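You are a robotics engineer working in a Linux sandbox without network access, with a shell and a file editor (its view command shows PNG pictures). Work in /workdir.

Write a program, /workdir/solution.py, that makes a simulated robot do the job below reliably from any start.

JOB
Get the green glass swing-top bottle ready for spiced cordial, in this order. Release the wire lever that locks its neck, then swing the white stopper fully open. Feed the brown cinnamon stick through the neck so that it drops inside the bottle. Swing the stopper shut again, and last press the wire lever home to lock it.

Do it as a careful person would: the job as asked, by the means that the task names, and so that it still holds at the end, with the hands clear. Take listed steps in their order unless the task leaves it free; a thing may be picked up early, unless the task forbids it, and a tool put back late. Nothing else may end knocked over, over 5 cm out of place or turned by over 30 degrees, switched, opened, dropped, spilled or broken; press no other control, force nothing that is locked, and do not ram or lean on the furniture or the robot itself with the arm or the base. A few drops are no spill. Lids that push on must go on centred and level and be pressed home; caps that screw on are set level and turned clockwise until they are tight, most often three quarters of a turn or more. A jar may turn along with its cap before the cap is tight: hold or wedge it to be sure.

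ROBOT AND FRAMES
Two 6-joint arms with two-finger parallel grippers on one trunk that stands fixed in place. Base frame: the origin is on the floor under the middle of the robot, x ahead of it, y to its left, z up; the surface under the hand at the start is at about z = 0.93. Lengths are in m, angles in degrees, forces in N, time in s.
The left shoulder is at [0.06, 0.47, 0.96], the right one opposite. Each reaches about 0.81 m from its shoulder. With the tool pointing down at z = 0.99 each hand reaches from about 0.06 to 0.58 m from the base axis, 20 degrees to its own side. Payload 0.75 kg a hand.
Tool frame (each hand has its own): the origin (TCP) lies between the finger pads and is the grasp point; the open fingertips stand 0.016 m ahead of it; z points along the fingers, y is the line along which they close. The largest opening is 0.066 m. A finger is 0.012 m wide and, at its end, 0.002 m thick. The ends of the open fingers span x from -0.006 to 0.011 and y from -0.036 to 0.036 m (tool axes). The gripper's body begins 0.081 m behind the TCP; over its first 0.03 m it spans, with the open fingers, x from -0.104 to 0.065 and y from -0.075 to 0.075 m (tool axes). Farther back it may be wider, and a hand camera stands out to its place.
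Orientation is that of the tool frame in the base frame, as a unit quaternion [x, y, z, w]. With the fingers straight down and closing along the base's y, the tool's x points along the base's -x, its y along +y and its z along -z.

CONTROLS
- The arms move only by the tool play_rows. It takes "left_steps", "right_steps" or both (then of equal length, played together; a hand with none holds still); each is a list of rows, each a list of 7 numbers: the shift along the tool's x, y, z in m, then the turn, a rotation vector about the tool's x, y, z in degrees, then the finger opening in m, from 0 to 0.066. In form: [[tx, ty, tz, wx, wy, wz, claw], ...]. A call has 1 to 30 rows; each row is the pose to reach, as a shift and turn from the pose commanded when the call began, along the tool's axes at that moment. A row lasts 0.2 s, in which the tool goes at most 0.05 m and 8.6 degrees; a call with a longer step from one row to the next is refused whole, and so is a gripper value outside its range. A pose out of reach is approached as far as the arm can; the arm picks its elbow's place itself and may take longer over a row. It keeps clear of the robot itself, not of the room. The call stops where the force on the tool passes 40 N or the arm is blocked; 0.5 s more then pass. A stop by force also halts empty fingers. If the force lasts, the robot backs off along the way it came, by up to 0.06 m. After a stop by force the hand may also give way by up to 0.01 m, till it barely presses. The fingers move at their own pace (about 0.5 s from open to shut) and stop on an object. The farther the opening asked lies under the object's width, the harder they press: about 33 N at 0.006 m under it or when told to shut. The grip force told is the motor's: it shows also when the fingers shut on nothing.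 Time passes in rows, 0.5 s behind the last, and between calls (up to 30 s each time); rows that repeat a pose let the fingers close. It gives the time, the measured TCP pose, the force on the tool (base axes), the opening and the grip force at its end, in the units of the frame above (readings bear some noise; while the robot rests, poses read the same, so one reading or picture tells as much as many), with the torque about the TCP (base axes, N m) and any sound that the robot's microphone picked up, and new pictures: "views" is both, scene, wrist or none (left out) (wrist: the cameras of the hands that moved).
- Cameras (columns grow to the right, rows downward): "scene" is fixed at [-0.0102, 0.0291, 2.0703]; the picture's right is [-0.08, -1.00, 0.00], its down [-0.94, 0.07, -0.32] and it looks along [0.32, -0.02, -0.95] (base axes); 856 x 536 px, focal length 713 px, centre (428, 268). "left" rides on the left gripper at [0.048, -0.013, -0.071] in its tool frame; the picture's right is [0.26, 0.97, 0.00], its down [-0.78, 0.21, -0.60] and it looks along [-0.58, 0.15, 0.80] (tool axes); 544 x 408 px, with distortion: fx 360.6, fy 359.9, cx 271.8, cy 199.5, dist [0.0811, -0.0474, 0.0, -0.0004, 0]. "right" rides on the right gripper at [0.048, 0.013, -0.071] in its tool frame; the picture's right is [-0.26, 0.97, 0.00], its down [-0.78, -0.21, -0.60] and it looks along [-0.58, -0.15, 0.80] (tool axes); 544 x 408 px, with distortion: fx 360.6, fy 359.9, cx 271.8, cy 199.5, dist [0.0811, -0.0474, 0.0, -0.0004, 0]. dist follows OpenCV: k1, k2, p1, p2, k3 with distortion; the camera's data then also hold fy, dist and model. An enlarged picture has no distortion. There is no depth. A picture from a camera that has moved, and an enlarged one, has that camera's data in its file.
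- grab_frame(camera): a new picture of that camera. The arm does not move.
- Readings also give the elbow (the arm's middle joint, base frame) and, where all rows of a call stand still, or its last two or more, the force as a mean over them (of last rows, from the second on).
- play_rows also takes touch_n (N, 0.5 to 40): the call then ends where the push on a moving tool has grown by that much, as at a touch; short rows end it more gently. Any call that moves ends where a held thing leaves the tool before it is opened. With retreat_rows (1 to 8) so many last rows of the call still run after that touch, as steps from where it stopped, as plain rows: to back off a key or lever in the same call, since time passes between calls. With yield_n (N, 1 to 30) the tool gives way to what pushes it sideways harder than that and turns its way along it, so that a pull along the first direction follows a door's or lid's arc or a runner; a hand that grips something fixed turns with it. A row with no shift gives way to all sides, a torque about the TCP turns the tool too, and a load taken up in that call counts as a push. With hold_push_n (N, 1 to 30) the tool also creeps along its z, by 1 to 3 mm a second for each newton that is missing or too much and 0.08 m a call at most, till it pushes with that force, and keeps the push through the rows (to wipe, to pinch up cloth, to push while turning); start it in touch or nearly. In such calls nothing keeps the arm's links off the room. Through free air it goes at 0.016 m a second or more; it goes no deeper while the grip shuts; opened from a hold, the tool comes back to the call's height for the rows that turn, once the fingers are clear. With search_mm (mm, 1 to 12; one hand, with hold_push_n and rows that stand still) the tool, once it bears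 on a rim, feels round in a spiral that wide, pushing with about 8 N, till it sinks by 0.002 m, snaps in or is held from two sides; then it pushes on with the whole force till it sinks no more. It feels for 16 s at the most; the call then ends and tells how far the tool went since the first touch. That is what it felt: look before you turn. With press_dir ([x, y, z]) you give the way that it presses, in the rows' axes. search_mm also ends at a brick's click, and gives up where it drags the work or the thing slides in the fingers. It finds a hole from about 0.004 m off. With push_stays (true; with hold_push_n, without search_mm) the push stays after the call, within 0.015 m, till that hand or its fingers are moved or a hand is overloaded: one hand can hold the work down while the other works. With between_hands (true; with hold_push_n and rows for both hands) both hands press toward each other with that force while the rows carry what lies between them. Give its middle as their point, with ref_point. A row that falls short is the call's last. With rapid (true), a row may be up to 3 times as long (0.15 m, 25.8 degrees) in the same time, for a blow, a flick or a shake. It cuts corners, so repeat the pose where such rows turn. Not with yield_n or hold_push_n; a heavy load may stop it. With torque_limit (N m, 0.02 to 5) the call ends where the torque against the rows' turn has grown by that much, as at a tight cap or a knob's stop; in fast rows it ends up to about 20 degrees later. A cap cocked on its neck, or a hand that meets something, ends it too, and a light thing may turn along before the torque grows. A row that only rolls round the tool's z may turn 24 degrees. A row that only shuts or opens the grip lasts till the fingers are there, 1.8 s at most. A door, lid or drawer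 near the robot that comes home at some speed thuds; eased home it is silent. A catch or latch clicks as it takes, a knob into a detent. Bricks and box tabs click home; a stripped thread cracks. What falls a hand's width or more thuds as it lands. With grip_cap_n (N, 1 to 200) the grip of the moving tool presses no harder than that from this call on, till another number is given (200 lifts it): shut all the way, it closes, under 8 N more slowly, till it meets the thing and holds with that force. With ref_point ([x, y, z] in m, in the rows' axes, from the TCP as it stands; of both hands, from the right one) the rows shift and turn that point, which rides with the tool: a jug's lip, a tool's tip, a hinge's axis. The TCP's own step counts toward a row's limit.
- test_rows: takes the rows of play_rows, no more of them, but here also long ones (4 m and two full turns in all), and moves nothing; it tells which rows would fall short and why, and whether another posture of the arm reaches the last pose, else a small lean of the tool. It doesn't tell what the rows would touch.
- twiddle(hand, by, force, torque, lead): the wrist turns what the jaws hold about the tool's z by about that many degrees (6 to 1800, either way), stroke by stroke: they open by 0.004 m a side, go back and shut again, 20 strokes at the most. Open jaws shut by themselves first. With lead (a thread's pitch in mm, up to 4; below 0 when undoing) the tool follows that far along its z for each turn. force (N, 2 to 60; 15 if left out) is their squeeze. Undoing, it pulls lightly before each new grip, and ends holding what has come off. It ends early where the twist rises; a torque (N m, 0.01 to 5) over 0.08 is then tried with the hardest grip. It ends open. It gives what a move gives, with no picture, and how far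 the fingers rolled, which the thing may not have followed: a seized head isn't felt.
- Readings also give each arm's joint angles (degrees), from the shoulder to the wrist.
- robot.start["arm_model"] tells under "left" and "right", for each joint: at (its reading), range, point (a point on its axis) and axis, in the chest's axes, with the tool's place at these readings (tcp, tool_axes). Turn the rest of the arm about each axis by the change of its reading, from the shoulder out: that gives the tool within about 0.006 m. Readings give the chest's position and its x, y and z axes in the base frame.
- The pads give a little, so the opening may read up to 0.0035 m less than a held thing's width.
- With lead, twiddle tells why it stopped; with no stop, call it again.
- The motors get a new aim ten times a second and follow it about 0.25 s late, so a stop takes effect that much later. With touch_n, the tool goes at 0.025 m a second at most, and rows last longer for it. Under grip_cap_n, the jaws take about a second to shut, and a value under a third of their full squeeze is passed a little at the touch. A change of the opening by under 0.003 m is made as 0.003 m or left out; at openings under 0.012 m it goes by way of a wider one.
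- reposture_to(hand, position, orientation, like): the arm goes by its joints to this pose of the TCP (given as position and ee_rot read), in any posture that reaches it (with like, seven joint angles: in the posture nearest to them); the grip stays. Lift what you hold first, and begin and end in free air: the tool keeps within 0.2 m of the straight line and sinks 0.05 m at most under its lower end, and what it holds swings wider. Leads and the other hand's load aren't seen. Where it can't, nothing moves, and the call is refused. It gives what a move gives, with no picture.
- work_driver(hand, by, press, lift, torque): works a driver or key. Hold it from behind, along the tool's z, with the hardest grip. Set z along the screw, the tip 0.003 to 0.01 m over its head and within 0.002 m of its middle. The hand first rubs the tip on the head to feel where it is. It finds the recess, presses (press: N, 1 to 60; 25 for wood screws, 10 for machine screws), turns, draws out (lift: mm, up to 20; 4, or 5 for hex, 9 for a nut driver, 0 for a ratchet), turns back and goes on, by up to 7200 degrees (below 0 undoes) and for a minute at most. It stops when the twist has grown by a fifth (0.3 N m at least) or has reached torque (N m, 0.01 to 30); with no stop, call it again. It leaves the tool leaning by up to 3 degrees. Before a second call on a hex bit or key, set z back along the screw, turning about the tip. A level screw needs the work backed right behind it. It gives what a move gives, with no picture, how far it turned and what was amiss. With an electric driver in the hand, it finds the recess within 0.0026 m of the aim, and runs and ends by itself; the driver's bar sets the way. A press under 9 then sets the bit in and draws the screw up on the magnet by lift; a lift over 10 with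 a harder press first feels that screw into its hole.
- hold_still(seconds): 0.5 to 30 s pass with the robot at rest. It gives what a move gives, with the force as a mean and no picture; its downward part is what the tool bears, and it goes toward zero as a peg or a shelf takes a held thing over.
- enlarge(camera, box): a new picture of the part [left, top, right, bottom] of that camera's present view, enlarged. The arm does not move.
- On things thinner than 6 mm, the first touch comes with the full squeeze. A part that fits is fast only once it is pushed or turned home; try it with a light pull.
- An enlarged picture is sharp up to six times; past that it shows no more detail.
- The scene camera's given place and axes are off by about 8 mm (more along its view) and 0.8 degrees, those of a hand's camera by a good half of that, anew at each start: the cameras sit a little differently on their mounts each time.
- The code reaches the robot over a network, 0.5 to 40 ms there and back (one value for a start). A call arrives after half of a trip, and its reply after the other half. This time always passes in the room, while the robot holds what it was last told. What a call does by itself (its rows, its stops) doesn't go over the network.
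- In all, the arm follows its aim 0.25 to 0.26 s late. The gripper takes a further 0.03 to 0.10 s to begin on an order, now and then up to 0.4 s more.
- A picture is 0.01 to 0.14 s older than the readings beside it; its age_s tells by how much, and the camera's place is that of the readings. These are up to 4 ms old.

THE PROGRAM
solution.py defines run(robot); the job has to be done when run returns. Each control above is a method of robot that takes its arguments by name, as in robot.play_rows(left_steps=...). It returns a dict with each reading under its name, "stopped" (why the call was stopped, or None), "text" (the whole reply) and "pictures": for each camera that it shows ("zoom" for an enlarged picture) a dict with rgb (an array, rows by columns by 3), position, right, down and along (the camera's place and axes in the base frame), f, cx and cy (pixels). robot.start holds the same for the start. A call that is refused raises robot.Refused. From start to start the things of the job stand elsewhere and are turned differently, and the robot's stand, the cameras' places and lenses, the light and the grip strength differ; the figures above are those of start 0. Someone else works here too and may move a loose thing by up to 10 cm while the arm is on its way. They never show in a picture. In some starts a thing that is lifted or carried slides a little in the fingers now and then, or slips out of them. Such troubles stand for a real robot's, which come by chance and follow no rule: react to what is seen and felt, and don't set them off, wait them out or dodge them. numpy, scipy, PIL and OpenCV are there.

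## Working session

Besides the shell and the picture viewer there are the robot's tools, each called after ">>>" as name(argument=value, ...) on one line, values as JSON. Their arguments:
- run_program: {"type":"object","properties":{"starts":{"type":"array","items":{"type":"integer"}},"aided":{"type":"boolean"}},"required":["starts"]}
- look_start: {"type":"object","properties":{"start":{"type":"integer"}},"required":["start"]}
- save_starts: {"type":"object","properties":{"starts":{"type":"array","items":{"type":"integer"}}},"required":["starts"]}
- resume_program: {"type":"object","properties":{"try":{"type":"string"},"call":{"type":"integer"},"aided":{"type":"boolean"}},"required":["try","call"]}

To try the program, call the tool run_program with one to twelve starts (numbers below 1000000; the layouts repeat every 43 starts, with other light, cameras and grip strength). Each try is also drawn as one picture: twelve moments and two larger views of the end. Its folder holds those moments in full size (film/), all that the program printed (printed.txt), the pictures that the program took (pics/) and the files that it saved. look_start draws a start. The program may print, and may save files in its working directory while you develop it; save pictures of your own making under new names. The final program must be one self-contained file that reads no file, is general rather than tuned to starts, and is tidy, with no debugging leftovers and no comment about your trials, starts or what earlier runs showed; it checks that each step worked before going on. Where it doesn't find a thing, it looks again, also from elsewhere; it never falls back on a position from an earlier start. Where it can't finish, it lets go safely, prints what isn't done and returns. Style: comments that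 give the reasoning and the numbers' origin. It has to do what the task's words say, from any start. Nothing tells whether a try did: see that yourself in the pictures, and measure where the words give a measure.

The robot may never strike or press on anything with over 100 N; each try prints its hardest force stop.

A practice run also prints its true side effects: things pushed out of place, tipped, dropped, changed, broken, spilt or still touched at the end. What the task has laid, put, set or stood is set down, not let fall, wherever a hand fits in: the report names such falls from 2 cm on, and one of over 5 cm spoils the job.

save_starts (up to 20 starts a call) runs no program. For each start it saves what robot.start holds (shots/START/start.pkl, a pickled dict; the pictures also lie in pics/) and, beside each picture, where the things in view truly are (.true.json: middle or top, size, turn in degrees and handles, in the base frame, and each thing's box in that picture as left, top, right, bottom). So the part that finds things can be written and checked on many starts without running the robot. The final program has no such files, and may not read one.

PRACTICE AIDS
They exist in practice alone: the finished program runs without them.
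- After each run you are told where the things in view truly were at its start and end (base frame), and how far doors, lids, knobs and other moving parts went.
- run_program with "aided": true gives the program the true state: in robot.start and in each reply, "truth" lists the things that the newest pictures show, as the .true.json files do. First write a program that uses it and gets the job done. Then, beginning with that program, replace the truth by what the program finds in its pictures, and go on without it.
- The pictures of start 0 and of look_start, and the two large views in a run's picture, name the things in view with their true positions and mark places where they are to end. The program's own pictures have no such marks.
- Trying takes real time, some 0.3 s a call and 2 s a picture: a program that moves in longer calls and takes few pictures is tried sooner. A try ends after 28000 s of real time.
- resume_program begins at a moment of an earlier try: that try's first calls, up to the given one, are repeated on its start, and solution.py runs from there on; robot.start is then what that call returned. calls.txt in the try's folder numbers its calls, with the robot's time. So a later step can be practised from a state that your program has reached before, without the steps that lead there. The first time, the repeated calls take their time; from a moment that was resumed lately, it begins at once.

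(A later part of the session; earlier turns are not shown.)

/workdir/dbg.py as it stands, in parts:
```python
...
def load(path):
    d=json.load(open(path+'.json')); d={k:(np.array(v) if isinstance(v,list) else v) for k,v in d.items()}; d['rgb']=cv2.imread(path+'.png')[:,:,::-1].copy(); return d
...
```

```bash
cd /workdir; cut -c1-170 runs/022_start3/log.txt | grep -v "^#[0-9]* [a-z_]*$" | head -40; head -70 runs/022_start3/moves.txt | cut -c1-200
```

```text
#2 v1 d [1 2 3] [ 597 -212  937] tilt [ 3.2 -5.1] psi 37 =0.71 |  [ 588 -197  934] y36 t0
#4 v2 d [2 2 7] [ 450   -8 1144] tilt [-0.   0.7] psi 63 L-1 S1 =0.59 |  L-0 S-0 [ 443    6 1032] y63 t0
#10 v3 d [-9 17 -2] [ 442    9 1135] tilt [0.4 0. ] psi 63 L1 S0 =0.58 |  L-0 S-0 [ 443    6 1032] y63 t0
#10 bring left  [0.4   0.02  1.136]
#10 stroke left 3.108 [0.4   0.02  1.136] -91.215
#10 take_hold left 3.108
#12 v4 d [ 1 -1  1] [ 442    7 1136] tilt [ 0.6 -0.7] psi 66 L-1 S0 =0.57 |  L-0 S-0 [ 443    6 1032] y63 t0
#14 v5 d [ 0  0 -1] [ 442    8 1138] tilt [ 0.4 -0.1] psi 67 L-1 S0 =0.55 |  L-0 S-0 [ 443    6 1032] y63 t0
#16 v6 d [ 0 -1  1] [ 442    8 1139] tilt [-0.4  1.3] psi 64 L0 S-0 =0.52 |  L-0 S-0 [ 443    6 1032] y63 t0
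#18 v7 d [-1 -1  0] [ 442    6 1138] tilt [-0.2 -0.3] psi 62 L1 S-1 =0.48 |  L-0 S-0 [ 443    6 1032] y63 t0
#21 v8 d [0 0 0] [ 442    7 1138] tilt [-0.2  0.2] psi 64 L1 S0 =0.40 |  L-0 S-0 [ 443    6 1032] y63 t0
#36 v9 d [-12  -5  -4] [ 390   15 1136] tilt [-2.9 -1.5] psi -26 L0 S-0 =0.41 |  L-0 S-0 [ 395   13 1032] y-26 t3
#36 take_hold left -71.324
#37 heard  thud
#38 v10 d [ 1 13 -7] [ 393   29 1130] tilt [ 1.9 -0.1] psi -25 L-1 S-1 =0.08 |  L0 S0 [411 -74  35] y-79 t96
#38 TROUBLE take_hold the bottle was not seen where it should be
#38 TROUBLE release_lever the bottle was not seen where it should be
#44 v11 d [-12  32   1] [ 381   48 1137] tilt [0.2 1.3] psi 134 L-0 S-0 =0.20 | 
#45 v12 d [0 0 1] [ 381   49 1139] tilt [-0.   0.1] psi 134 L-0 S-0 =0.16 | 
#46 v13 d [-21   2   2] [ 765 -420 1139] tilt [-1.5  0.1] psi 26 L-0 S-1 =0.10 | 
#47 v14 d [16  1 -1] [ 746 -379 1136] tilt [-0.3 -2.4] psi 33 L-0 S0 =0.07 | 
#48 v15 d [19  2 -1] [ 477  320 1135] tilt [-0.4 -1. ] psi -28 L0 S-0 =0.14 | 
#49 v16 d [ 0 21 -3] [ 402  193 1133] tilt [-1.7 -1.2] psi 91 L-0 S-0 =0.11 | 
#50 v17 d [-23   1   3] [ 759  -11 1140] tilt [1.4 2.3] psi 105 L0 S0 =0.11 | 
#51 v18 d [16 17 -5] [ 250 -451 1131] tilt [ 2.7 -0.8] psi -73 L0 S-1 =0.11 | 
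#52 v19 d [ 1 28 -3] [ 381   48 1134] tilt [0.2 1.3] psi -111 L0 S0 =0.21 | 
#53 v20 d [ 0  1 -1] [ 381   49 1133] tilt [ 0.3 -0.2] psi 136 L0 S0 =0.16 | 
#54 v21 d [ 19  29 -77] [ 539   49 1060] tilt [-1.3  0.6] psi -165 L0 S0 =0.09 | 
#55 v22 d [15 17 -5] [ 554   66 1055] tilt [-0.4 -0.2] psi -22 L0 S0 =0.05 | 
#56 v23 d [ 49  10 -81] [ 429 -110 1056] tilt [ 1.1 -1. ] psi -23 L0 S-0 =0.16 | 
#57 v24 d [-1  3 -2] [ 428 -108 1054] tilt [ 0.1 -0.6] psi -29 L-0 S0 =0.11 | 
#58 v25 d [-28  59  29] [ 352  219 1165] tilt [-5.7 -3.1] psi 156 L-1 S-0 =0.23 | 
#59 v26 d [24  5  4] [ 376  224 1169] tilt [0.2 0.9] psi -150 L-0 S0 =0.17 | 
#60 v27 d [-91  15 -63] [ 429 -105 1074] tilt [-0.7 -0.6] psi -29 L0 S0 =0.15 | 
#61 v28 d [ 1 -2 -1] [ 429 -107 1073] tilt [-0.  -0.6] psi -23 L-0 S0 =0.11 | 
#62 v29 d [ 29 -88   7] [ 549   72 1144] tilt [0.8 3.6] psi -38 L0 S0 =0.10 | 
#63 v30 d [ 0  1 -2] [ 549   73 1142] tilt [1.  3.4] psi -40 L0 S0 =0.07 | 
#64 v31 d [ 70  15 -50] [ 730   35 1087] tilt [-0.4 -0.7] psi -21 L-1 S-0 =0.15 | 
#65 v32 d [ 1 -8  0] [ 731   27 1086] tilt [0.1 1.6] psi -20 L-0 S-0 =0.10 | 
#66 v33 d [ 82 -31 -80] [ 742 -151 1057] tilt [-0.3  1.6] psi 31 L-0 S-0 =0.24 | 
#5 l p=[0.2942 0.3848 1.0523] e=[-0.8  0.1  2.2] gap=0.066 q=[ 20. -21.   0. 113.  -0.  88.   0.] sag=[ 0.1  0.3 -0.  -0.1 -0.1  0.1  0.2] {'step': 0.04, 'swing': 8.0}
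#7 l p=[0.3471 0.1202 1.103 ] e=[ 0.4  0.9 -3.4] gap=0.066 q=[ 50. -11.   0. 134.  -1. -32.   1.] sag=[-0.3  0.6  0.   0.3 -0.8  0.   0.8] {'step': 0.04, 'swing': 8.0}
#8 l p=[0.3457 0.1187 1.1035] e=[-1.  -0.6 -2.8] gap=0.066 q=[ 51. -11.   0. 134.   1. -32.  -1.] sag=[-0.   0.7  0.   0.4  0.   0.   0. ] {}
#9 l p=[0.346  0.1192 1.1043] e=[-0.7 -0.1 -2. ] gap=0.066 q=[ 51. -11.  -0. 134.   1. -32.  -1.] sag=[ 0.2  0.7  0.   0.6  0.4  0.  -0.5] {}
#11 l p=[0.3708 0.0948 1.0931] e=[-0.2  0.3 -1.4] gap=0.066 q=[ 50.  -4.  -0. 128.  -1. -34.   1.] sag=[ 0.1  0.8  0.   0.7 -0.  -0.  -0.3] {'step': 0.01}
#13 l p=[0.394  0.0685 1.0909] e=[1.  0.8 0.3] gap=0.066 q=[ 50.   2.  -0. 121.  -1. -32.   1.] sag=[-0.1  0.8  0.   0.7 -0.1 -0.  -0.1] {'step': 0.01}
#15 l p=[0.3679 0.0032 1.0877] e=[-0.1 -1.3 -2.1] gap=0.066 q=[ 77.  31.  -0.  77.  89. -80. -73.] sag=[-0.   0.9  0.   0.5  0.2  0.1 -0. ] {'step': 0.012, 'swing': 6}
#17 l p=[0.4003 0.0036 1.0826] e=[-0.3 -0.9 -1.6] gap=0.066 q=[ 74.  33.  -0.  75.  87. -77. -72.] sag=[ 0.   1.1  0.   0.3  0.5  0.2 -0.2] {'step': 0.01}
#19 l p=[0.4376 0.0078 1.0765] e=[-0.4  1.5  0.5] gap=0.066 q=[ 69.  35.  -0.  73.  85. -74. -71.] sag=[ 0.   1.   0.   0.6  0.2 -0.1  0.1] {'step': 0.01}
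#20 l p=[0.4382 0.0056 1.0762] e=[ 0.2 -0.7  0.2] gap=0.066 q=[ 69.  35.   0.  72.  86. -73. -72.] sag=[ 0.   1.1  0.   0.3  0.4 -0.  -0.2] {'step': 0.01}
#23 l p=[0.4388 0.0051 1.0784] e=[  0.5  -1.2 -15.3] gap=0.0518 q=[ 69.  35.   0.  71.  86. -73. -74.] sag=[ 0.   1.9  0.   0.7  0.8 -0.  -0. ] {'step': 0.005}
#24 l p=[0.4394 0.0039 1.0841] e=[ 1.1 -2.4 -9.6] gap=0.0518 q=[ 69.  35.  -0.  71.  86. -73. -74.] sag=[-0.   2.7  0.   0.6  0.9  0.1 -0. ] {'step': 0.005}
#25 l p=[0.439  0.0055 1.0905] e=[ 0.7 -0.8 -3.2] gap=0.0518 q=[ 69.  35.   0.  71.  86. -73. -74.] sag=[-0.   3.   0.   0.5  1.   0.1 -0.1] {'step': 0.005}
#26 l p=[0.4384 0.0064 1.0943] e=[0.1 0.1 0.6] gap=0.0518 q=[ 69.  34.  -0.  71.  86. -73. -74.] sag=[-0.1  2.9  0.   0.5  0.9  0.1 -0.2] {'step': 0.005}
#27 l p=[0.3943 0.0257 1.1024] e=[-5.6  1.7  8.7] gap=0.0518 q=[ 37.  16.  -0.  99. -72. -56.  58.] sag=[-0.   2.1  0.   0.5  0.1  0.2 -0.1] {}
#28 l p=[0.3973 0.0246 1.0989] e=[-2.6  0.6  5.2] gap=0.0518 q=[ 37.  17.  -0.  99. -71. -56.  57.] sag=[ 0.   1.5  0.   0.5 -0.4  0.3 -0.2] {}
#29 l p=[0.399  0.0246 1.0935] e=[-0.9  0.6 -0.2] gap=0.0518 q=[ 36.  17.   0. 100. -70. -57.  58.] sag=[ 0.   1.5  0.   0.6 -0.5  0.2 -0. ] {}
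#30 l p=[0.4007 0.0234 1.0851] e=[ 0.8 -0.6  1.4] gap=0.0518 q=[ 36.  18.   0. 100. -70. -57.  56.] sag=[ 0.   1.5  0.   0.6 -0.5  0.2 -0. ] {'step': 0.004, 'free': False}
#31 l p=[0.4004 0.0232 1.0802] e=[ 0.5 -0.8  1.5] gap=0.0518 q=[ 36.  19.  -0. 100. -69. -57.  55.] sag=[ 0.   1.5  0.   0.6 -0.5  0.2 -0. ] {'step': 0.004, 'free': False}
#32 l p=[0.4006 0.024  1.0775] e=[0.7 0.  3.8] gap=0.0518 q=[ 36.  19.  -0. 101. -68. -58.  54.] sag=[ 0.   1.5  0.   0.6 -0.5  0.2 -0. ] {'step': 0.004, 'free': False}
#33 l p=[0.4008 0.0243 1.0774] e=[0.9 0.3 8.7] gap=0.0518 q=[ 36.  19.  -0. 101. -67. -58.  53.] sag=[ 0.   1.5  0.   0.6 -0.5  0.2 -0. ] {'step': 0.004, 'free': False}
#37 l p=[0.3706 0.0858 1.094 ] e=[ 1.6 -0.5  5.7] gap=0.066 q=[ 38.   1.  -0. 123. -49. -46.  36.] sag=[-0.1  1.4  0.   0.2 -0.3 -0.1  0.1] {'step': 0.012, 'swing': 6}
#39 l p=[0.3578 0.1209 1.105 ] e=[-0.9  0.1  1.6] gap=0.066 q=[ 35.  -6.   0. 128. -55. -47.  41.] sag=[ 0.1  1.1  0.   0.3 -0.1  0.3 -0.3] {'step': 0.012}
#40 l p=[0.3931 0.212  1.2494] e=[-1.8  0.3 -0.6] gap=0.066 q=[ 20. -21.   0. 113. -88. -41.  87.] sag=[ 0.   1.   0.   0.4 -0.3 -0.1  0.1] {'step': 0.04, 'swing': 8.0}
#42 l p=[0.2993 0.4708 1.1555] e=[-0.9  0.7 -2.4] gap=0.066 q=[ -0. -19.   0.  91.   0. 109.   0.] sag=[-0.4  0.5 -0.   0.5  0.3 -0.1 -0.1] {'step': 0.04, 'swing': 8.0}
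#68 r p=[ 0.2976 -0.2313  1.1836] e=[-0.4 -0.1  1.2] gap=0.066 q=[ 45. -19.   0.  90.  -1.  80.   0.] sag=[ 0.4  0.6 -0.  -0.2 -0.6  0.1  0.4] {'step': 0.04, 'swing': 8.0}
#90 r p=[ 0.383  -0.3817  1.1824] e=[-2.4  0.4 -0. ] gap=0.066 q=[ 15. -20.  -0.  91.   1.  80.  -1.] sag=[ 0.3  0.2  0.   0.1 -0.2  0.2 -0. ] {'step': 0.04, 'swing': 8.0}
#98 r p=[ 0.3016 -0.471   1.1584] e=[ 1.2 -0.6  0.2] gap=0.066 q=[ -0. -19.   0.  91.   0. 109.   0.] sag=[ 0.1  0.4  0.  -0.1 -0.2  0.2  0.1] {'step': 0.04, 'swing': 8.0}
#99 l p=[0.2983 0.233  1.1816] e=[ 0.1  0.9 -0.5] gap=0.066 q=[ 45. -19.   0.  91.  -0.  81.   0.] sag=[-0.3  0.8 -0.   0.2  0.1  0.4  0.1] {'step': 0.04, 'swing': 8.0}
#125 l p=[0.3849 0.3799 1.1818] e=[-0.4 -3.2 -0.3] gap=0.066 q=[ 16. -19.  -0.  91.  -0.  80.   0.] sag=[ 0.2  0.7 -0.   0.3 -0.1  0.1  0.1] {'step': 0.04, 'swing': 8.0}
#133 l p=[0.3022 0.4707 1.1581] e=[2.  0.6 0.2] gap=0.066 q=[ -0. -19.  -0.  91.   0. 109.  -0.] sag=[-0.1  0.8  0.   0.2  0.1 -0.1 -0.1] {'step': 0.04, 'swing': 8.0}
#159 r p=[ 0.2971 -0.2321  1.1808] e=[-0.9 -0.9 -1.6] gap=0.066 q=[ 45. -19.  -0.  91.  -1.  80.   0.] sag=[ 0.5  0.4  0.   0.1 -0.7  0.3  0.4] {'step': 0.04, 'swing': 8.0}
#181 r p=[ 0.3861 -0.381   1.183 ] e=[0.7 1.1 0.6] gap=0.066 q=[ 15. -19.  -0.  91.   1.  80.  -1.] sag=[ 0.4  0.3  0.   0.2 -0.3  0.  -0. ] {'step': 0.04, 'swing': 8.0}
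#189 r p=[ 0.3009 -0.4714  1.1581] e=[ 0.5 -1.  -0.1] gap=0.066 q=[ -0. -19.  -0.  91.   0. 109.  -0.] sag=[ 0.2  0.5  0.   0.1 -0.3  0.1 -0. ] {'step': 0.04, 'swing': 8.0}
#190 l p=[0.2971 0.2337 1.1813] e=[-1.1  1.6 -0.8] gap=0.066 q=[ 45. -20.   0.  91.  -0.  80.   1.] sag=[-0.1  0.7  0.   0.4  0.   0.1  0.1] {'step': 0.04, 'swing': 8.0}
#216 l p=[0.3855 0.3824 1.1828] e=[ 0.2 -0.7  0.7] gap=0.066 q=[ 15. -19.  -0.  91.   0.  80.  -0.] sag=[-0.   0.7  0.   0.2  0.1  0.1 -0.1] {'step': 0.04, 'swing': 8.0}
#224 l p=[0.3012 0.4685 1.1586] e=[ 1.  -1.6  0.7] gap=0.066 q=[  1. -19.  -0.  91.  -0. 109.   1.] sag=[ 0.4  0.8  0.   0.  -0.1  0.1  0.4] {'step': 0.04, 'swing': 8.0}
#250 r p=[ 0.2977 -0.2329  1.1826] e=[-0.3 -1.7  0.2] gap=0.066 q=[ 45. -20.  -0.  91.  -0.  80.   0.] sag=[ 0.2  0.2  0.   0.3 -0.5  0.   0.3] {'step': 0.04, 'swing': 8.0}
#272 r p=[ 0.3851 -0.3797  1.1811] e=[-0.3  2.4 -1.3] gap=0.066 q=[ 15. -19.  -0.  91.   0.  80.  -1.] sag=[ 0.3  0.4  0.   0.2 -0.2  0.3 -0.1] {'step': 0.04, 'swing': 8.0}
#280 r p=[ 0.3008 -0.4716  1.1604] e=[ 0.4 -1.2  2.2] gap=0.066 q=[ -1. -20.   0.  91.   0. 109.  -0.] sag=[-0.1  0.2  0.   0.  -0.   0.  -0.3] {'step': 0.04, 'swing': 8.0}
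#281 l p=[0.2982 0.2349 1.1801] e=[ 0.   2.8 -2. ] gap=0.066 q=[ 45. -20.   0.  91.   0.  80.  -0.] sag=[ 0.1  0.7  0.   0.4  0.   0.3 -0. ] {'step': 0.04, 'swing': 8.0}
#307 l p=[0.3855 0.3837 1.1811] e=[ 0.2  0.6 -1. ] gap=0.066 q=[ 15. -19.  -0.  91.   0.  80.  -0.] sag=[-0.   0.7  0.   0.5  0.   0.1 -0.3] {'step': 0.04, 'swing': 8.0}
#315 l p=[0.3018 0.4709 1.1583] e=[1.6 0.8 0.4] gap=0.066 q=[ -0. -19.   0.  91.  -0. 109.   0.] sag=[-0.1  0.8 -0.   0.4 -0.  -0.  -0.2] {'step': 0.04, 'swing': 8.0}
#341 r p=[ 0.2988 -0.2301  1.1785] e=[ 0.8  1.1 -3.9] gap=0.066 q=[ 45. -19.   0.  91.  -1.  80.   1.] sag=[ 0.3  0.6  0.   0.1 -0.6  0.1  0.3] {'step': 0.04, 'swing': 8.0}
#362 r p=[ 0.3841 -0.3811  1.1851] e=[-1.3  1.   2.7] gap=0.066 q=[ 15. -20.  -0.  91.   1.  80.  -1.] sag=[ 0.2  0.3  0.   0.1 -0.2  0.1 -0.1] {'step': 0.04, 'swing': 8.0}
#370 r p=[ 0.3015 -0.4702  1.1587] e=[1.1 0.2 0.5] gap=0.066 q=[ -0. -19.  -0.  91.   0. 109.   0.] sag=[ 0.3  0.4  0.  -0.1 -0.2  0.   0. ] {'step': 0.04, 'swing': 8.0}
#371 l p=[0.296  0.2326 1.182 ] e=[-2.2  0.5 -0.1] gap=0.066 q=[ 45. -20.   0.  91.   0.  80.   0.] sag=[-0.1  0.7 -0.   0.4  0.3  0.3 -0.3] {'step': 0.04, 'swing': 8.0}
#396 l p=[0.3851 0.3836 1.1813] e=[-0.2  0.5 -0.8] gap=0.066 q=[ 15. -19.  -0.  91.  -0.  80.   0.] sag=[-0.1  0.6 -0.   0.6  0.2  0.2 -0.2] {'step': 0.04, 'swing': 8.0}
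#404 l p=[0.3016 0.4691 1.1582] e=[ 1.4 -1.   0.3] gap=0.066 q=[  0. -19.  -0.  91.  -0. 109.   1.] sag=[ 0.1  0.6  0.   0.5  0.1 -0.1  0.1] {'step': 0.04, 'swing': 8.0}
#430 r p=[ 0.2975 -0.234   1.1815] e=[-0.5 -2.8 -0.9] gap=0.066 q=[ 45. -20.  -0.  91.  -0.  80.   0.] sag=[ 0.2  0.2  0.   0.1 -0.5  0.3  0.2] {'step': 0.04, 'swing': 8.0}
#452 r p=[ 0.3864 -0.3793  1.1813] e=[ 1.   2.8 -1.1] gap=0.066 q=[ 15. -19.  -0.  91.   0.  80.  -0.] sag=[ 0.5  0.4  0.   0.1 -0.4  0.1  0.1] {'step': 0.04, 'swing': 8.0}
#460 r p=[ 0.3006 -0.4716  1.1611] e=[ 0.2 -1.2  2.9] gap=0.066 q=[ -1. -19.  -0.  90.   0. 109.  -0.] sag=[ 0.1  0.2  0.  -0.2 -0.2  0.  -0.1] {'step': 0.04, 'swing': 8.0}
#461 l p=[0.2978 0.2332 1.1813] e=[-0.4  1.1 -0.8] gap=0.066 q=[ 45. -19.  -0.  91.  -0.  80.   0.] sag=[0.1 0.7 0.  0.5 0.1 0.2 0.1] {'step': 0.04, 'swing': 8.0}
#487 l p=[0.3843 0.3841 1.1838] e=[-1.   1.   1.7] gap=0.066 q=[ 15. -20.   0.  91.   0.  80.  -0.] sag=[-0.2  0.3  0.   0.7  0.4  0.  -0.3] {'step': 0.04, 'swing': 8.0}
#495 l p=[0.3024 0.4695 1.1574] e=[ 2.2 -0.6 -0.5] gap=0.066 q=[  1. -19.   0.  91.  -1. 109.   1.] sag=[ 0.3  0.6  0.   0.5 -0.1 -0.1  0.2] {'step': 0.04, 'swing': 8.0}
```

View /workdir/runs/022_start3/film.png

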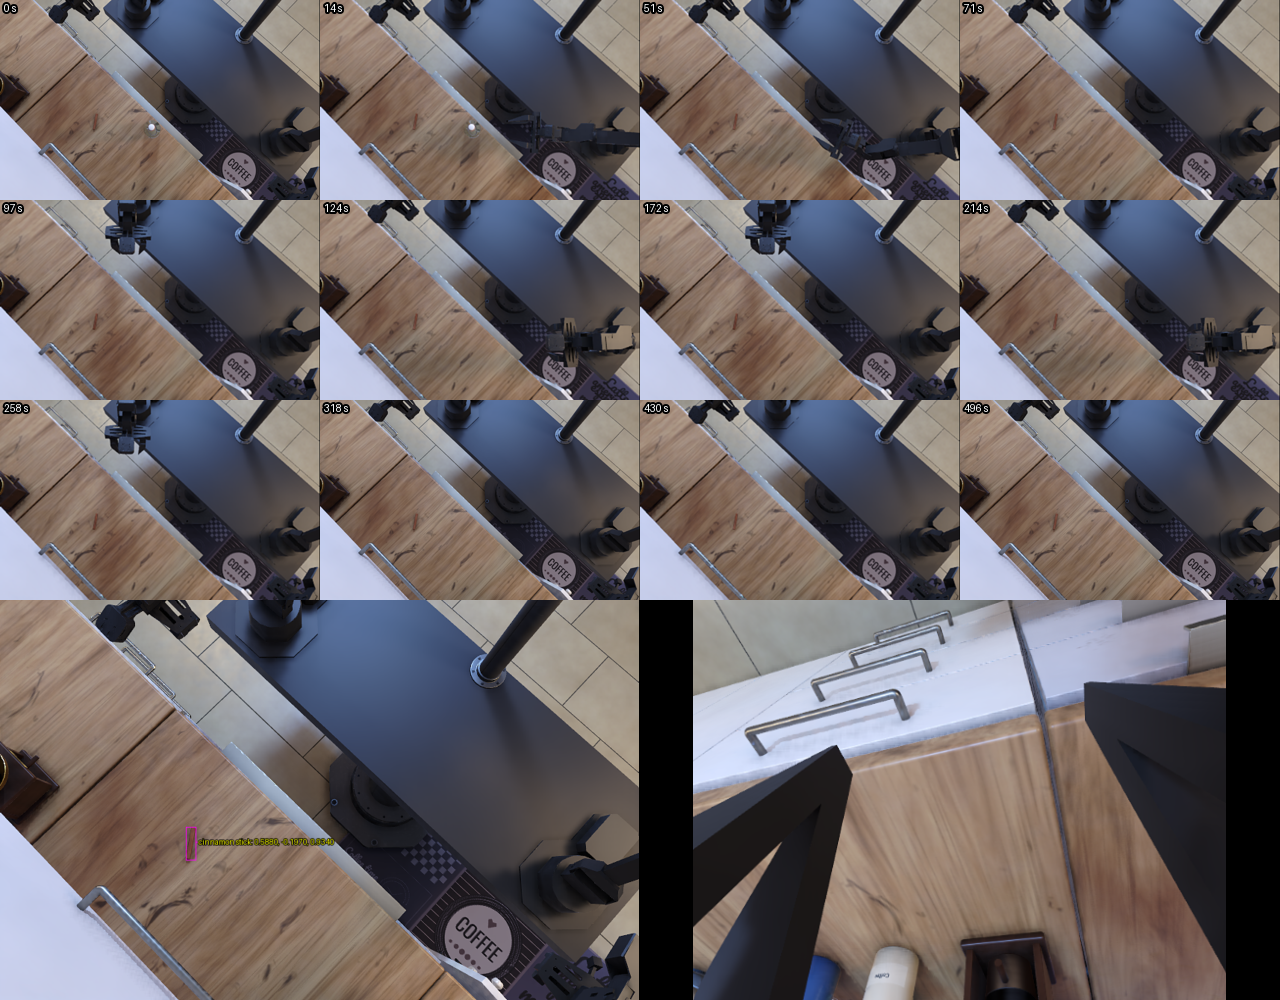

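```bash
cd /workdir && cat tools.py | head -60; ls shots/3 shots/3/pics; python3 -c "
import json,glob
d=json.load(open(glob.glob('shots/3/pics/*scene*.true.json')[0]));print(json.dumps(d)[:2500])"
```

```text
import json,pickle,numpy as np,cv2
import functools
@functools.lru_cache(None)
def truth(s):
    return {x['name']:x for x in json.load(open(f'shots/{s}/pics/000_scene.true.json'))['things']}
def start(s): return pickle.load(open(f'shots/{s}/start.pkl','rb'))
def sheet(ims,cols,path):
    h=max(i.shape[0] for i in ims); w=max(i.shape[1] for i in ims)
    rows=(len(ims)+cols-1)//cols
    o=np.zeros((rows*h,cols*w,3),np.uint8)
    for k,i in enumerate(ims):
        r,c=divmod(k,cols); o[r*h:r*h+i.shape[0],c*w:c*w+i.shape[1]]=i
    cv2.imwrite(path,o)
shots/3:
pics
start.pkl

shots/3/pics:
000_left.json
000_left.png
000_left.true.json
000_right.json
000_right.png
000_right.true.json
000_scene.json
000_scene.png
000_scene.true.json
{"time_s": 0.0, "things": [{"name": "apple bottle wire lever", "centre": [0.45, 0.021, 1.107], "handles": [[0.455, 0.03, 1.096]], "moves": "turns", "axis": [0.89, -0.45, 0.0], "pivot": [0.443, 0.006, 1.12], "now": -0.0, "shut_open": [0.0, 60.0], "box": [395, 338, 421, 364]}, {"name": "apple bottle stopper", "centre": [0.443, 0.005, 1.142], "handles": [[0.451, 0.021, 1.136]], "moves": "turns", "axis": [0.89, -0.45, 0.0], "pivot": [0.435, -0.009, 1.134], "now": -0.0, "shut_open": [0.0, 130.0], "box": [391, 329, 419, 351]}, {"name": "cinnamon stick", "centre": [0.588, -0.197, 0.934], "size": [0.01, 0.07, 0.008], "yaw": 126.0, "tilt": 0, "foot_top_z": [0.93, 0.938], "box": [249, 304, 262, 348]}, {"name": "apple bottle", "centre": [0.443, 0.006, 1.032], "size": [0.068, 0.068, 0.205], "yaw": 153.0, "tilt": 0, "foot_top_z": [0.93, 1.135], "box": [384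, 322, 431, 371]}]}
```

```bash
cd /workdir && cut -c1-190 runs/022_start23/log.txt | grep -v "^#[0-9]* [a-z_]*$" | head -130
```

```text
#2 v1 d [-2 -1  3] [464 -47 937] tilt [ 4.  -7.8] psi 57 =0.71 |  [459 -55 934] y56 t0
#4 v2 d [-23  -5   9] [ 279 -451 1146] tilt [-0.4 -1.8] psi 117 L-1 S1 =0.14 |  L-0 S-0 [ 372   21 1032] y-10 t0
#5 v3 d [2 1 1] [ 378   27 1138] tilt [0.3 1.4] psi -9 L-1 S0 =0.60 |  L-0 S-0 [ 372   21 1032] y-10 t0
#13 v4 d [-8 -9 -8] [ 370   18 1128] tilt [-0.8 -2.1] psi -10 L1 S-2 =0.57 |  L-0 S-0 [ 372   21 1032] y-10 t0
#13 bring left  [0.38  0.1   1.136]
#13 stroke left -32.431 [0.38  0.1   1.136] -24.173
#13 take_hold left -32.431
#15 v5 d [0 0 0] [ 370   19 1132] tilt [ 0.7 -0.3] psi -10 L0 S-1 =0.54 |  L-0 S-0 [ 372   21 1032] y-10 t0
#17 v6 d [ 2 -2  1] [ 371   18 1134] tilt [ 0.7 -0.5] psi -10 L-1 S0 =0.48 |  L-0 S-0 [ 372   21 1032] y-10 t0
#19 v7 d [-1  1 -1] [ 370   19 1134] tilt [-0.4 -0.1] psi -10 L-1 S0 =0.49 |  L-0 S-0 [ 372   21 1032] y-10 t0
#21 v8 d [-1 -1  2] [ 369   18 1136] tilt [-0.3  0.8] psi -11 L0 S-0 =0.54 |  L-0 S-0 [ 372   21 1032] y-10 t0
#23 v9 d [0 0 0] [ 370   17 1135] tilt [-0.5  0.1] psi -12 L-1 S-1 =0.48 |  L-0 S-0 [ 372   21 1032] y-10 t0
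#28 v10 d [ 0  1 -1] [ 370   18 1134] tilt [ 0.6 -0.3] psi -11 L-0 S-1 =0.40 |  L-0 S-0 [ 372   21 1032] y-10 t0
#43 v11 d [ 0 -1  1] [ 381   99 1132] tilt [ 0.  -0.1] psi -34 L0 S-1 =0.43 |  L-0 S-0 [ 382  100 1032] y-34 t0
#43 take_hold left -79.091
#45 v12 d [ 2 -1  2] [ 383   98 1134] tilt [ 0.3 -1.3] psi -33 L-0 S0 =0.53 |  L-0 S-0 [ 382  100 1032] y-34 t0
#47 v13 d [ 0  2 -2] [ 382  100 1134] tilt [-0.7  1.5] psi -35 L-1 S-0 =0.51 |  L-0 S-0 [ 382  100 1032] y-34 t0
#52 v14 d [-1  0 -1] [ 382   99 1132] tilt [-0. -0.] psi -34 L-1 S-1 =0.47 |  L-0 S-0 [ 382  100 1032] y-34 t0
#59 v15 d [ 5  3 -1] [ 387  102 1130] tilt [ 1.6 -2.3] psi -36 L2 S-1 =0.63 |  L0 S-0 [ 383  100 1033] y-34 t0
#61 v16 d [ 0 -2  2] [ 387  101 1125] tilt [-1.2  3.9] psi -36 L2 S0 =0.60 |  L-0 S-0 [ 383  100 1033] y-34 t0
#64 v17 d [0 1 0] [ 387  100 1132] tilt [-0.4  0.5] psi -35 L2 S-0 =0.61 |  L-0 S-0 [ 383  100 1033] y-34 t0
#68 v18 d [1 0 0] [ 388  100 1132] tilt [ 0.2 -0.3] psi -35 L61 S0 =0.62 |  L59 S-0 [ 383  100 1033] y-34 t0
#68 swing_stopper 130.0
#70 v19 d [-9  2 -1] [ 380  102 1131] tilt [ 0.5 -0.7] psi -31 L60 S0 =0.56 |  L58 S-0 [ 383  100 1033] y-34 t0
#74 v20 d [2 0 0] [ 381  102 1130] tilt [-0.   0.4] psi -31 L60 S0 =0.56 |  L58 S-0 [ 383  100 1033] y-34 t0
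#84 v21 d [-1  2  1] [ 380  104 1131] tilt [-0.9  0.4] psi -33 L60 S130 =0.59 |  L58 S130 [ 383  101 1033] y-34 t0
#91 v22 d [0 2 1] [464 -48 935] tilt [ 4.  -7.4] psi 57 =0.71 |  [459 -55 934] y56 t0
#98 v23 d [ -5 -11  -1] [459 -59 933] tilt [-2.1  0.6] psi 55 =0.70 |  [459 -55 934] y56 t0
#102 v24 d [0 0 1] [459 -59 934] tilt [-7.7  0.6] psi 55 =0.73 |  [459 -55 934] y56 t0
#118 v25 d [-2 -7  1] [ 378   97 1131] tilt [ 0.4 -0.1] psi -35 L59 S131 =0.54 |  L58 S130 [ 383  101 1033] y-34 t0
#120 v26 d [1 5 1] [ 379  101 1132] tilt [-0.8  0.9] psi -35 L59 S130 =0.51 |  L58 S130 [ 383  101 1033] y-34 t0
#123 v27 d [ 1 -1 -1] [ 380  101 1133] tilt [-0.6 -0.9] psi -34 L59 S130 =0.49 |  L58 S130 [ 383  101 1033] y-34 t0
#124 v28 d [ 0  0 -2] [ 385   56 1156] tilt [ -9.8 -56.3] psi 81 =0.83 |  [ 386   54 1160] y-101 t97
#124    held [-5.1  0.  11. ] [ 0.97 -0.    0.24] out 26.9 end [  5.3 -45.  -10.6] mid [  5. -45.  24.] [  3. -47.  23.] b=0.68
#125 enter_mouth  0.0
#127 v29 d [0 2 0] [ 379  102 1178] tilt [ -8.5 -56.2] psi 81 =0.83 |  [ 381   98 1184] y-100 t98
#127    held [-5.2 -0.  11. ] [ 0.97 -0.    0.24] out 26.8 end [-0.1  0.4 12.3] mid [-0.  0. 47.] [-2. -3. 48.] b=0.66
#128 v30 d [-1  0  1] [ 378  101 1180] tilt [ -8.9 -56.5] psi 68 =0.71 |  [ 381   98 1183] y-100 t98
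#128    held [-5.2 -0.  11. ] [ 0.97 -0.    0.24] out 26.8 end [-0.5  2.  12.3] mid [-1.  2. 47.] [-2. -3. 47.] b=0.56
#133 v31 d [ 0  3 -1] [ 381  100 1167] tilt [ -8.9 -56. ] psi 79 =0.82 |  [ 382   97 1172] y-100 t97
#133    held [-5.  -0.  11.1] [ 0.97 -0.    0.24] out 27.0 end [1.1 0.3 0.7] mid [ 1.  1. 36.] [-1. -4. 36.] b=0.64
#134 v32 d [-1 -2  1] [ 380   98 1168] tilt [ -9.1 -56.5] psi 58 =0.71 |  [ 382   97 1172] y-100 t98
#134    held [-5.  -0.  11.1] [ 0.97 -0.    0.24] out 27.0 end [1.1 0.1 0.7] mid [ 1.  0. 36.] [-1. -4. 36.] b=0.55
#138 v33 d [0 2 0] [ 380  101 1131] tilt [ 1.  -0.2] psi -34 L59 S130 =0.46 |  L58 S130 [ 383  101 1032] y-34 t0
#140 enter_mouth  -0.006
#144 v34 d [0 3 0] [ 381  108 1175] tilt [ -8.5 -56. ] psi 82 =0.82 |  [ 382  104 1181] y-100 t98
#144    held [-5.2 -0.  11. ] [ 0.97 -0.    0.24] out 26.8 end [0.2 6.  9.9] mid [ 0.  6. 45.] [-1.  3. 45.] b=0.66
#145 v35 d [0 0 0] [ 380  107 1177] tilt [ -8.9 -56.6] psi 82 =0.71 |  [ 382  104 1181] y-100 t98
#145    held [-5.2 -0.  11. ] [ 0.97 -0.    0.24] out 26.8 end [0.1 7.9 9.9] mid [ 0.  8. 45.] [-1.  3. 45.] b=0.55
#150 v36 d [ 1  3 -1] [ 382  106 1170] tilt [ -8.8 -56. ] psi 80 =0.82 |  [ 384  102 1176] y-100 t98
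#150    held [-5.2  0.  11. ] [ 0.97 -0.    0.24] out 26.8 end [1.7 5.9 4.8] mid [ 2.  6. 40.] [ 1.  1. 40.] b=0.64
#151 v37 d [-1 -4  4] [ 381  101 1176] tilt [ -8.8 -56.1] psi 77 =0.78 |  [ 383  102 1177] y-100 t98
#151    held [-5.2  0.  11. ] [ 0.97 -0.    0.24] out 26.8 end [1.5 5.9 4.8] mid [ 1.  6. 40.] [ 0.  1. 41.] b=0.55
#154 enter_mouth  0.006
#159 v38 d [ 0  3 -1] [ 380   93 1178] tilt [ -8.5 -56.1] psi 81 =0.82 |  [ 381   90 1183] y-100 t98
#159    held [-5.2  0.  11. ] [ 0.97 -0.    0.24] out 26.8 end [-1.  -6.9 12.7] mid [-1. -7. 48.] [ -2. -11.  47.] b=0.65
#160 v39 d [ 0 -4  3] [ 379   88 1183] tilt [ -8.6 -56.1] psi 78 =0.80 |  [ 381   89 1184] y-100 t98
#160    held [-5.2  0.  11. ] [ 0.97 -0.    0.24] out 26.8 end [-0.5 -6.8 12.7] mid [-1. -7. 48.] [ -2. -12.  48.] b=0.58
#165 v40 d [ 1  3 -1] [ 380   94 1173] tilt [ -8.7 -55.9] psi 79 =0.82 |  [ 381   90 1179] y-100 t98
#165    held [-5.1 -0.  11. ] [ 0.97 -0.    0.24] out 26.8 end [-0.5 -6.2  7.8] mid [-1. -6. 43.] [ -2. -11.  43.] b=0.66
#166 v41 d [ 0 -2  0] [ 379   91 1174] tilt [ -9.  -56.5] psi 77 =0.73 |  [ 381   90 1180] y-100 t98
#166    held [-5.1 -0.  11. ] [ 0.97 -0.    0.24] out 26.8 end [-0.6 -6.4  7.8] mid [-1. -6. 43.] [ -2. -11.  44.] b=0.57
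#170 enter_mouth  0.0
#173 v42 d [ 0  3 -1] [ 381  100 1178] tilt [ -8.5 -55.9] psi 83 =0.82 |  [ 382   96 1184] y-99 t98
#173    held [-5.2 -0.  11. ] [ 0.97 -0.    0.24] out 26.8 end [ 0.  -0.2 12.9] mid [ 0. -0. 48.] [-1. -5. 47.] b=0.66
#174 v43 d [-1 -4  4] [ 380   95 1183] tilt [ -8.4 -56.1] psi 80 =0.79 |  [ 382   96 1184] y-99 t98
#174    held [-5.2 -0.  11. ] [ 0.97 -0.    0.24] out 26.8 end [-0.1 -0.1 12.9] mid [-0. -0. 48.] [-1. -5. 47.] b=0.57
#176 v44 d [ 0  3 -1] [ 381  100 1171] tilt [ -9.1 -55.9] psi 82 =0.82 |  [ 382   97 1177] y-100 t98
#176    held [-5.3 -0.  11. ] [ 0.97 -0.    0.24] out 26.7 end [0.2 0.5 5.9] mid [ 0.  1. 41.] [-1. -4. 40.] b=0.66
#177 v45 d [ 0 -1  0] [ 380   98 1173] tilt [ -9.2 -56.5] psi 84 =0.72 |  [ 382   97 1177] y-100 t98
#177    held [-5.3 -0.  11. ] [ 0.97 -0.    0.24] out 26.7 end [0.1 0.3 5.9] mid [ 0.  0. 41.] [-1. -4. 41.] b=0.55
#182 v46 d [0 2 0] [ 381  101 1132] tilt [-0.2  0.7] psi -33 L59 S129 =0.46 |  L57 S130 [ 383  101 1032] y-34 t0
#184 enter_mouth  -0.012
#189 v47 d [ 0  3 -1] [ 383  114 1176] tilt [ -8.3 -56. ] psi 81 =0.83 |  [ 384  110 1181] y-99 t97
#189    held [-5.2  0.  11. ] [ 0.97 -0.    0.24] out 26.8 end [ 2.6 11.2 10.1] mid [ 2. 11. 45.] [ 1.  9. 44.] b=0.66
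#190 v48 d [-1 -1  2] [ 382  111 1179] tilt [ -8.4 -56.2] psi 75 =0.78 |  [ 385  110 1181] y-99 t97
#190    held [-5.2  0.  11. ] [ 0.97 -0.    0.24] out 26.8 end [ 2.1 13.4 10.1] mid [ 2. 13. 45.] [ 2.  9. 44.] b=0.53
#195 v49 d [0 1 0] [ 380  113 1169] tilt [ -7.9 -56.5] psi 83 =0.82 |  [ 381  110 1175] y-99 t97
#195    held [-5.2 -0.  11. ] [ 0.97 -0.    0.24] out 26.8 end [-1.1 13.2  3. ] mid [-1. 13. 38.] [-2.  9. 38.] b=0.65
#196 v50 d [  7  -5 -42] [ 388   94 1090] tilt [ 1.  -1.4] psi -32 L60 S128 =0.22 |  L57 S79 [ 383  101 1033] y-34 t0
#196 v51 d [-3  1  3] [ 377  113 1173] tilt [ -7.7 -56.7] psi 78 =0.71 |  [ 381  110 1176] y-99 t97
#196    held [-5.2 -0.  11. ] [ 0.97 -0.    0.24] out 26.8 end [-1.1 13.2  3. ] mid [-1. 13. 38.] [-2.  9. 39.] b=0.22
#201 v52 d [  6  -5 -41] [ 388   94 1091] tilt [ 0.9 -1.6] psi -33 L60 S128 =0.21 |  L57 S80 [ 383  101 1033] y-34 t0
#201 v53 d [-2  1  2] [ 382  111 1171] tilt [ -8.4 -56.6] psi 80 =0.71 |  [ 385  108 1173] y-99 t97
#201    held [-5.2 -0.  11. ] [ 0.97 -0.    0.24] out 26.8 end [ 2.3 11.1  1.7] mid [ 2. 11. 37.] [ 2.  7. 36.] b=0.21
#204 enter_mouth  0.012
#207 v54 d [ 0  3 -1] [ 380   88 1180] tilt [ -8.1 -56.1] psi 81 =0.82 |  [ 381   85 1185] y-99 t97
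#207    held [-5.2 -0.  11. ] [ 0.97 -0.    0.24] out 26.8 end [ -1.6 -12.   14. ] mid [ -2. -12.  49.] [ -2. -16.  48.] b=0.65
#208 v55 d [  8  -6 -49] [ 389   93 1083] tilt [ 1.3 -3.5] psi -35 L61 S128 =0.21 |  L57 S69 [ 383  101 1033] y-34 t0
#208 v56 d [-4  0  4] [ 376   87 1185] tilt [ -8.1 -56.7] psi 75 =0.72 |  [ 381   85 1185] y-99 t97
#208    held [-5.2 -0.  11. ] [ 0.97 -0.    0.24] out 26.8 end [ -1.6 -12.   14. ] mid [ -2. -12.  49.] [ -2. -16.  48.] b=0.21
#212 v57 d [0 2 0] [ 379   88 1175] tilt [ -8.2 -56.3] psi 83 =0.76 |  [ 380   85 1180] y-99 t97
#212    held [-5.1  0.  11. ] [ 0.97 -0.    0.24] out 26.8 end [ -2.7 -11.7   9.4] mid [ -3. -12.  44.] [ -3. -16.  43.] b=0.60
#213 v58 d [ 17 -10 -43] [ 398   89 1088] tilt [3.8 0.8] psi -27 L59 S128 =0.23 |  L57 S69 [ 383  101 1033] y-34 t0
#213 v59 d [-12   5   4] [ 366   93 1180] tilt [ -8.  -56.7] psi 78 =0.72 |  [ 380   85 1182] y-99 t97
#213    held [-5.1  0.  11. ] [ 0.97 -0.    0.24] out 26.8 end [ -2.7 -11.7   9.4] mid [ -3. -12.  44.] [ -3. -16.  45.] b=0.23
#217 TROUBLE feed_stick the stick did not go into the mouth
#236 v60 d [ 1  2 -1] [473 -50 933] tilt [ 2.9 -6.5] psi 56 =0.70 |  [468 -57 934] y55 t0
#241 v61 d [ -5 -12   1] [467 -62 935] tilt [4.  1.4] psi -126 =0.64 |  [468 -57 934] y55 t0
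#245 v62 d [-1 -2  3] [466 -64 938] tilt [6.  2.4] psi -126 =0.66 |  [468 -57 934] y55 t0
#263 v63 d [-1  2  1] [ 409 -116  935] tilt [ 2.6 -6.4] psi 55 =0.71 |  [ 403 -125  934] y54 t0
#268 v64 d [ -6 -12   3] [ 404 -129  937] tilt [3.9 2.3] psi -126 =0.62 |  [ 403 -125  934] y54 t0
#271 v65 d [0 0 2] [ 404 -129  939] tilt [7.4 2.6] psi -126 =0.63 |  [ 403 -125  934] y54 t0
#284 v66 d [-1 22 13] [ 380  121 1145] tilt [2.3 1.6] psi -37 L59 S130 =0.29 |  L57 S69 [ 382  101 1033] y-34 t0
#284 TROUBLE feed_stick the bottle was not seen where it should be
#305 v67 d [  7 -11 -53] [ 388   91 1079] tilt [3.1 0.8] psi -31 L61 S126 =0.26 |  L56 S69 [ 382  101 1032] y-34 t0
#306 v68 d [ 0  0 -3] [ 388   90 1076] tilt [3.1 0.2] psi -31 L61 S127 =0.22 |  L56 S69 [ 382  101 1032] y-34 t0
#307 v69 d [  7 -71 -67] [ 387   89 1069] tilt [ 2.7 -0.3] psi -32 L61 S126 =0.28 |  L56 S69 [ 382  101 1032] y-34 t0
#308 v70 d [ -1  -3 -15] [ 386   86 1054] tilt [3.5 1.5] psi -30 L61 S128 =0.23 |  L56 S69 [ 382  101 1032] y-34 t0
#309 v71 d [  5  64 -99] [ 385   84 1038] tilt [ 2.7 -1.6] psi -31 L61 S129 =0.28 |  L56 S69 [ 382  101 1032] y-34 t0
#310 v72 d [1 0 5] [ 386   84 1043] tilt [3.7 1.7] psi -31 L60 S129 =0.23 |  L56 S69 [ 382  101 1032] y-34 t0
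#311 v73 d [ 74 -61 -31] [ 594   99 1105] tilt [2.2 3. ] psi 83 L60 S129 =0.14 |  L56 S69 [ 382  101 1032] y-34 t0
#312 v74 d [ -2 -24  13] [ 592   75 1119] tilt [0.3 0.8] psi 82 L59 S130 =0.11 |  L56 S69 [ 382  101 1032] y-34 t0
#313 v75 d [  87   22 -101] [ 607   42 1036] tilt [1.2 0.1] psi 86 L60 S130 =0.18 |  L56 S69 [ 382  101 1032] y-34 t0
#314 v76 d [-1  0  1] [ 606   43 1037] tilt [-1.5  0.7] psi 89 L59 S130 =0.13 |  L56 S69 [ 382  101 1032] y-34 t0
#315 v77 d [-68  17 -66] [ 312 -103 1070] tilt [-0.2 -1. ] psi 89 L59 S131 =0.17 |  L56 S69 [ 382  101 1032] y-34 t0
#316 v78 d [  1 -10   6] [ 313 -113 1076] tilt [0.3 1. ] psi -89 L60 S130 =0.13 |  L56 S69 [ 382  101 1032] y-34 t0
#317 v79 d [  87   21 -101] [ 607  -99 1035] tilt [-0.5  0.8] psi -89 L60 S129 =0.16 |  L56 S69 [ 382  101 1032] y-34 t0
#318 v80 d [ 1 14 -5] [ 607  -85 1030] tilt [-1.1 -1. ] psi -89 L60 S130 =0.12 |  L56 S69 [ 382  101 1032] y-34 t0
#319 v81 d [-56  -9  94] [ 604   11 1231] tilt [-2.2 -0.4] psi -98 L59 S131 =0.18 |  L56 S69 [ 382  101 1032] y-34 t0
#320 v82 d [-2  2  7] [ 602   12 1237] tilt [ 0.3 -0.1] psi -96 L59 S132 =0.14 |  L56 S69 [ 382  101 1032] y-34 t0
#321 v83 d [-37  23  41] [ 623  -97 1178] tilt [-4.5 -1.8] psi 81 L59 S131 =0.19 |  L56 S69 [ 382  101 1032] y-34 t0
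#322 v84 d [-1  1  1] [ 623  -96 1179] tilt [-3.5 -3.1] psi 81 L59 S131 =0.13 |  L56 S69 [ 382  101 1032] y-34 t0
#325 v85 d [-40  77  25] [ 480  237 1162] tilt [ 0.1 -6.6] psi -120 L59 S129 =0.29 |  L56 S69 [ 382  101 1032] y-34 t0
#326 v86 d [-12 -22   3] [ 468  214 1165] tilt [-2.7 -3.7] psi -123 L58 S130 =0.29 |  L56 S69 [ 382  101 1032] y-34 t0
#327 v87 d [-68  37 -57] [ 452   57 1080] tilt [-0.9  1. ] psi 146 L59 S129 =0.17 |  L56 S69 [ 382  101 1032] y-34 t0
#328 v88 d [11 16 -7] [ 463   74 1073] tilt [0.3 0.5] psi 149 L59 S128 =0.14 |  L56 S69 [ 382  101 1032] y-34 t0
#329 v89 d [ 16 100 -11] [ 396  -20 1126] tilt [-0.9 -4. ] psi -179 L59 S131 =0.18 |  L56 S69 [ 382  101 1032] y-34 t0
#330 v90 d [ 16  -4 -14] [ 413  -24 1112] tilt [-1.1 -4.6] psi -35 L61 S130 =0.17 |  L56 S69 [ 382  101 1032] y-34 t0
#331 v91 d [ 12  67 -56] [ 532  -53 1081] tilt [5.1 4.1] psi 145 L62 S129 =0.13 |  L56 S69 [ 382  101 1032] y-34 t0
```

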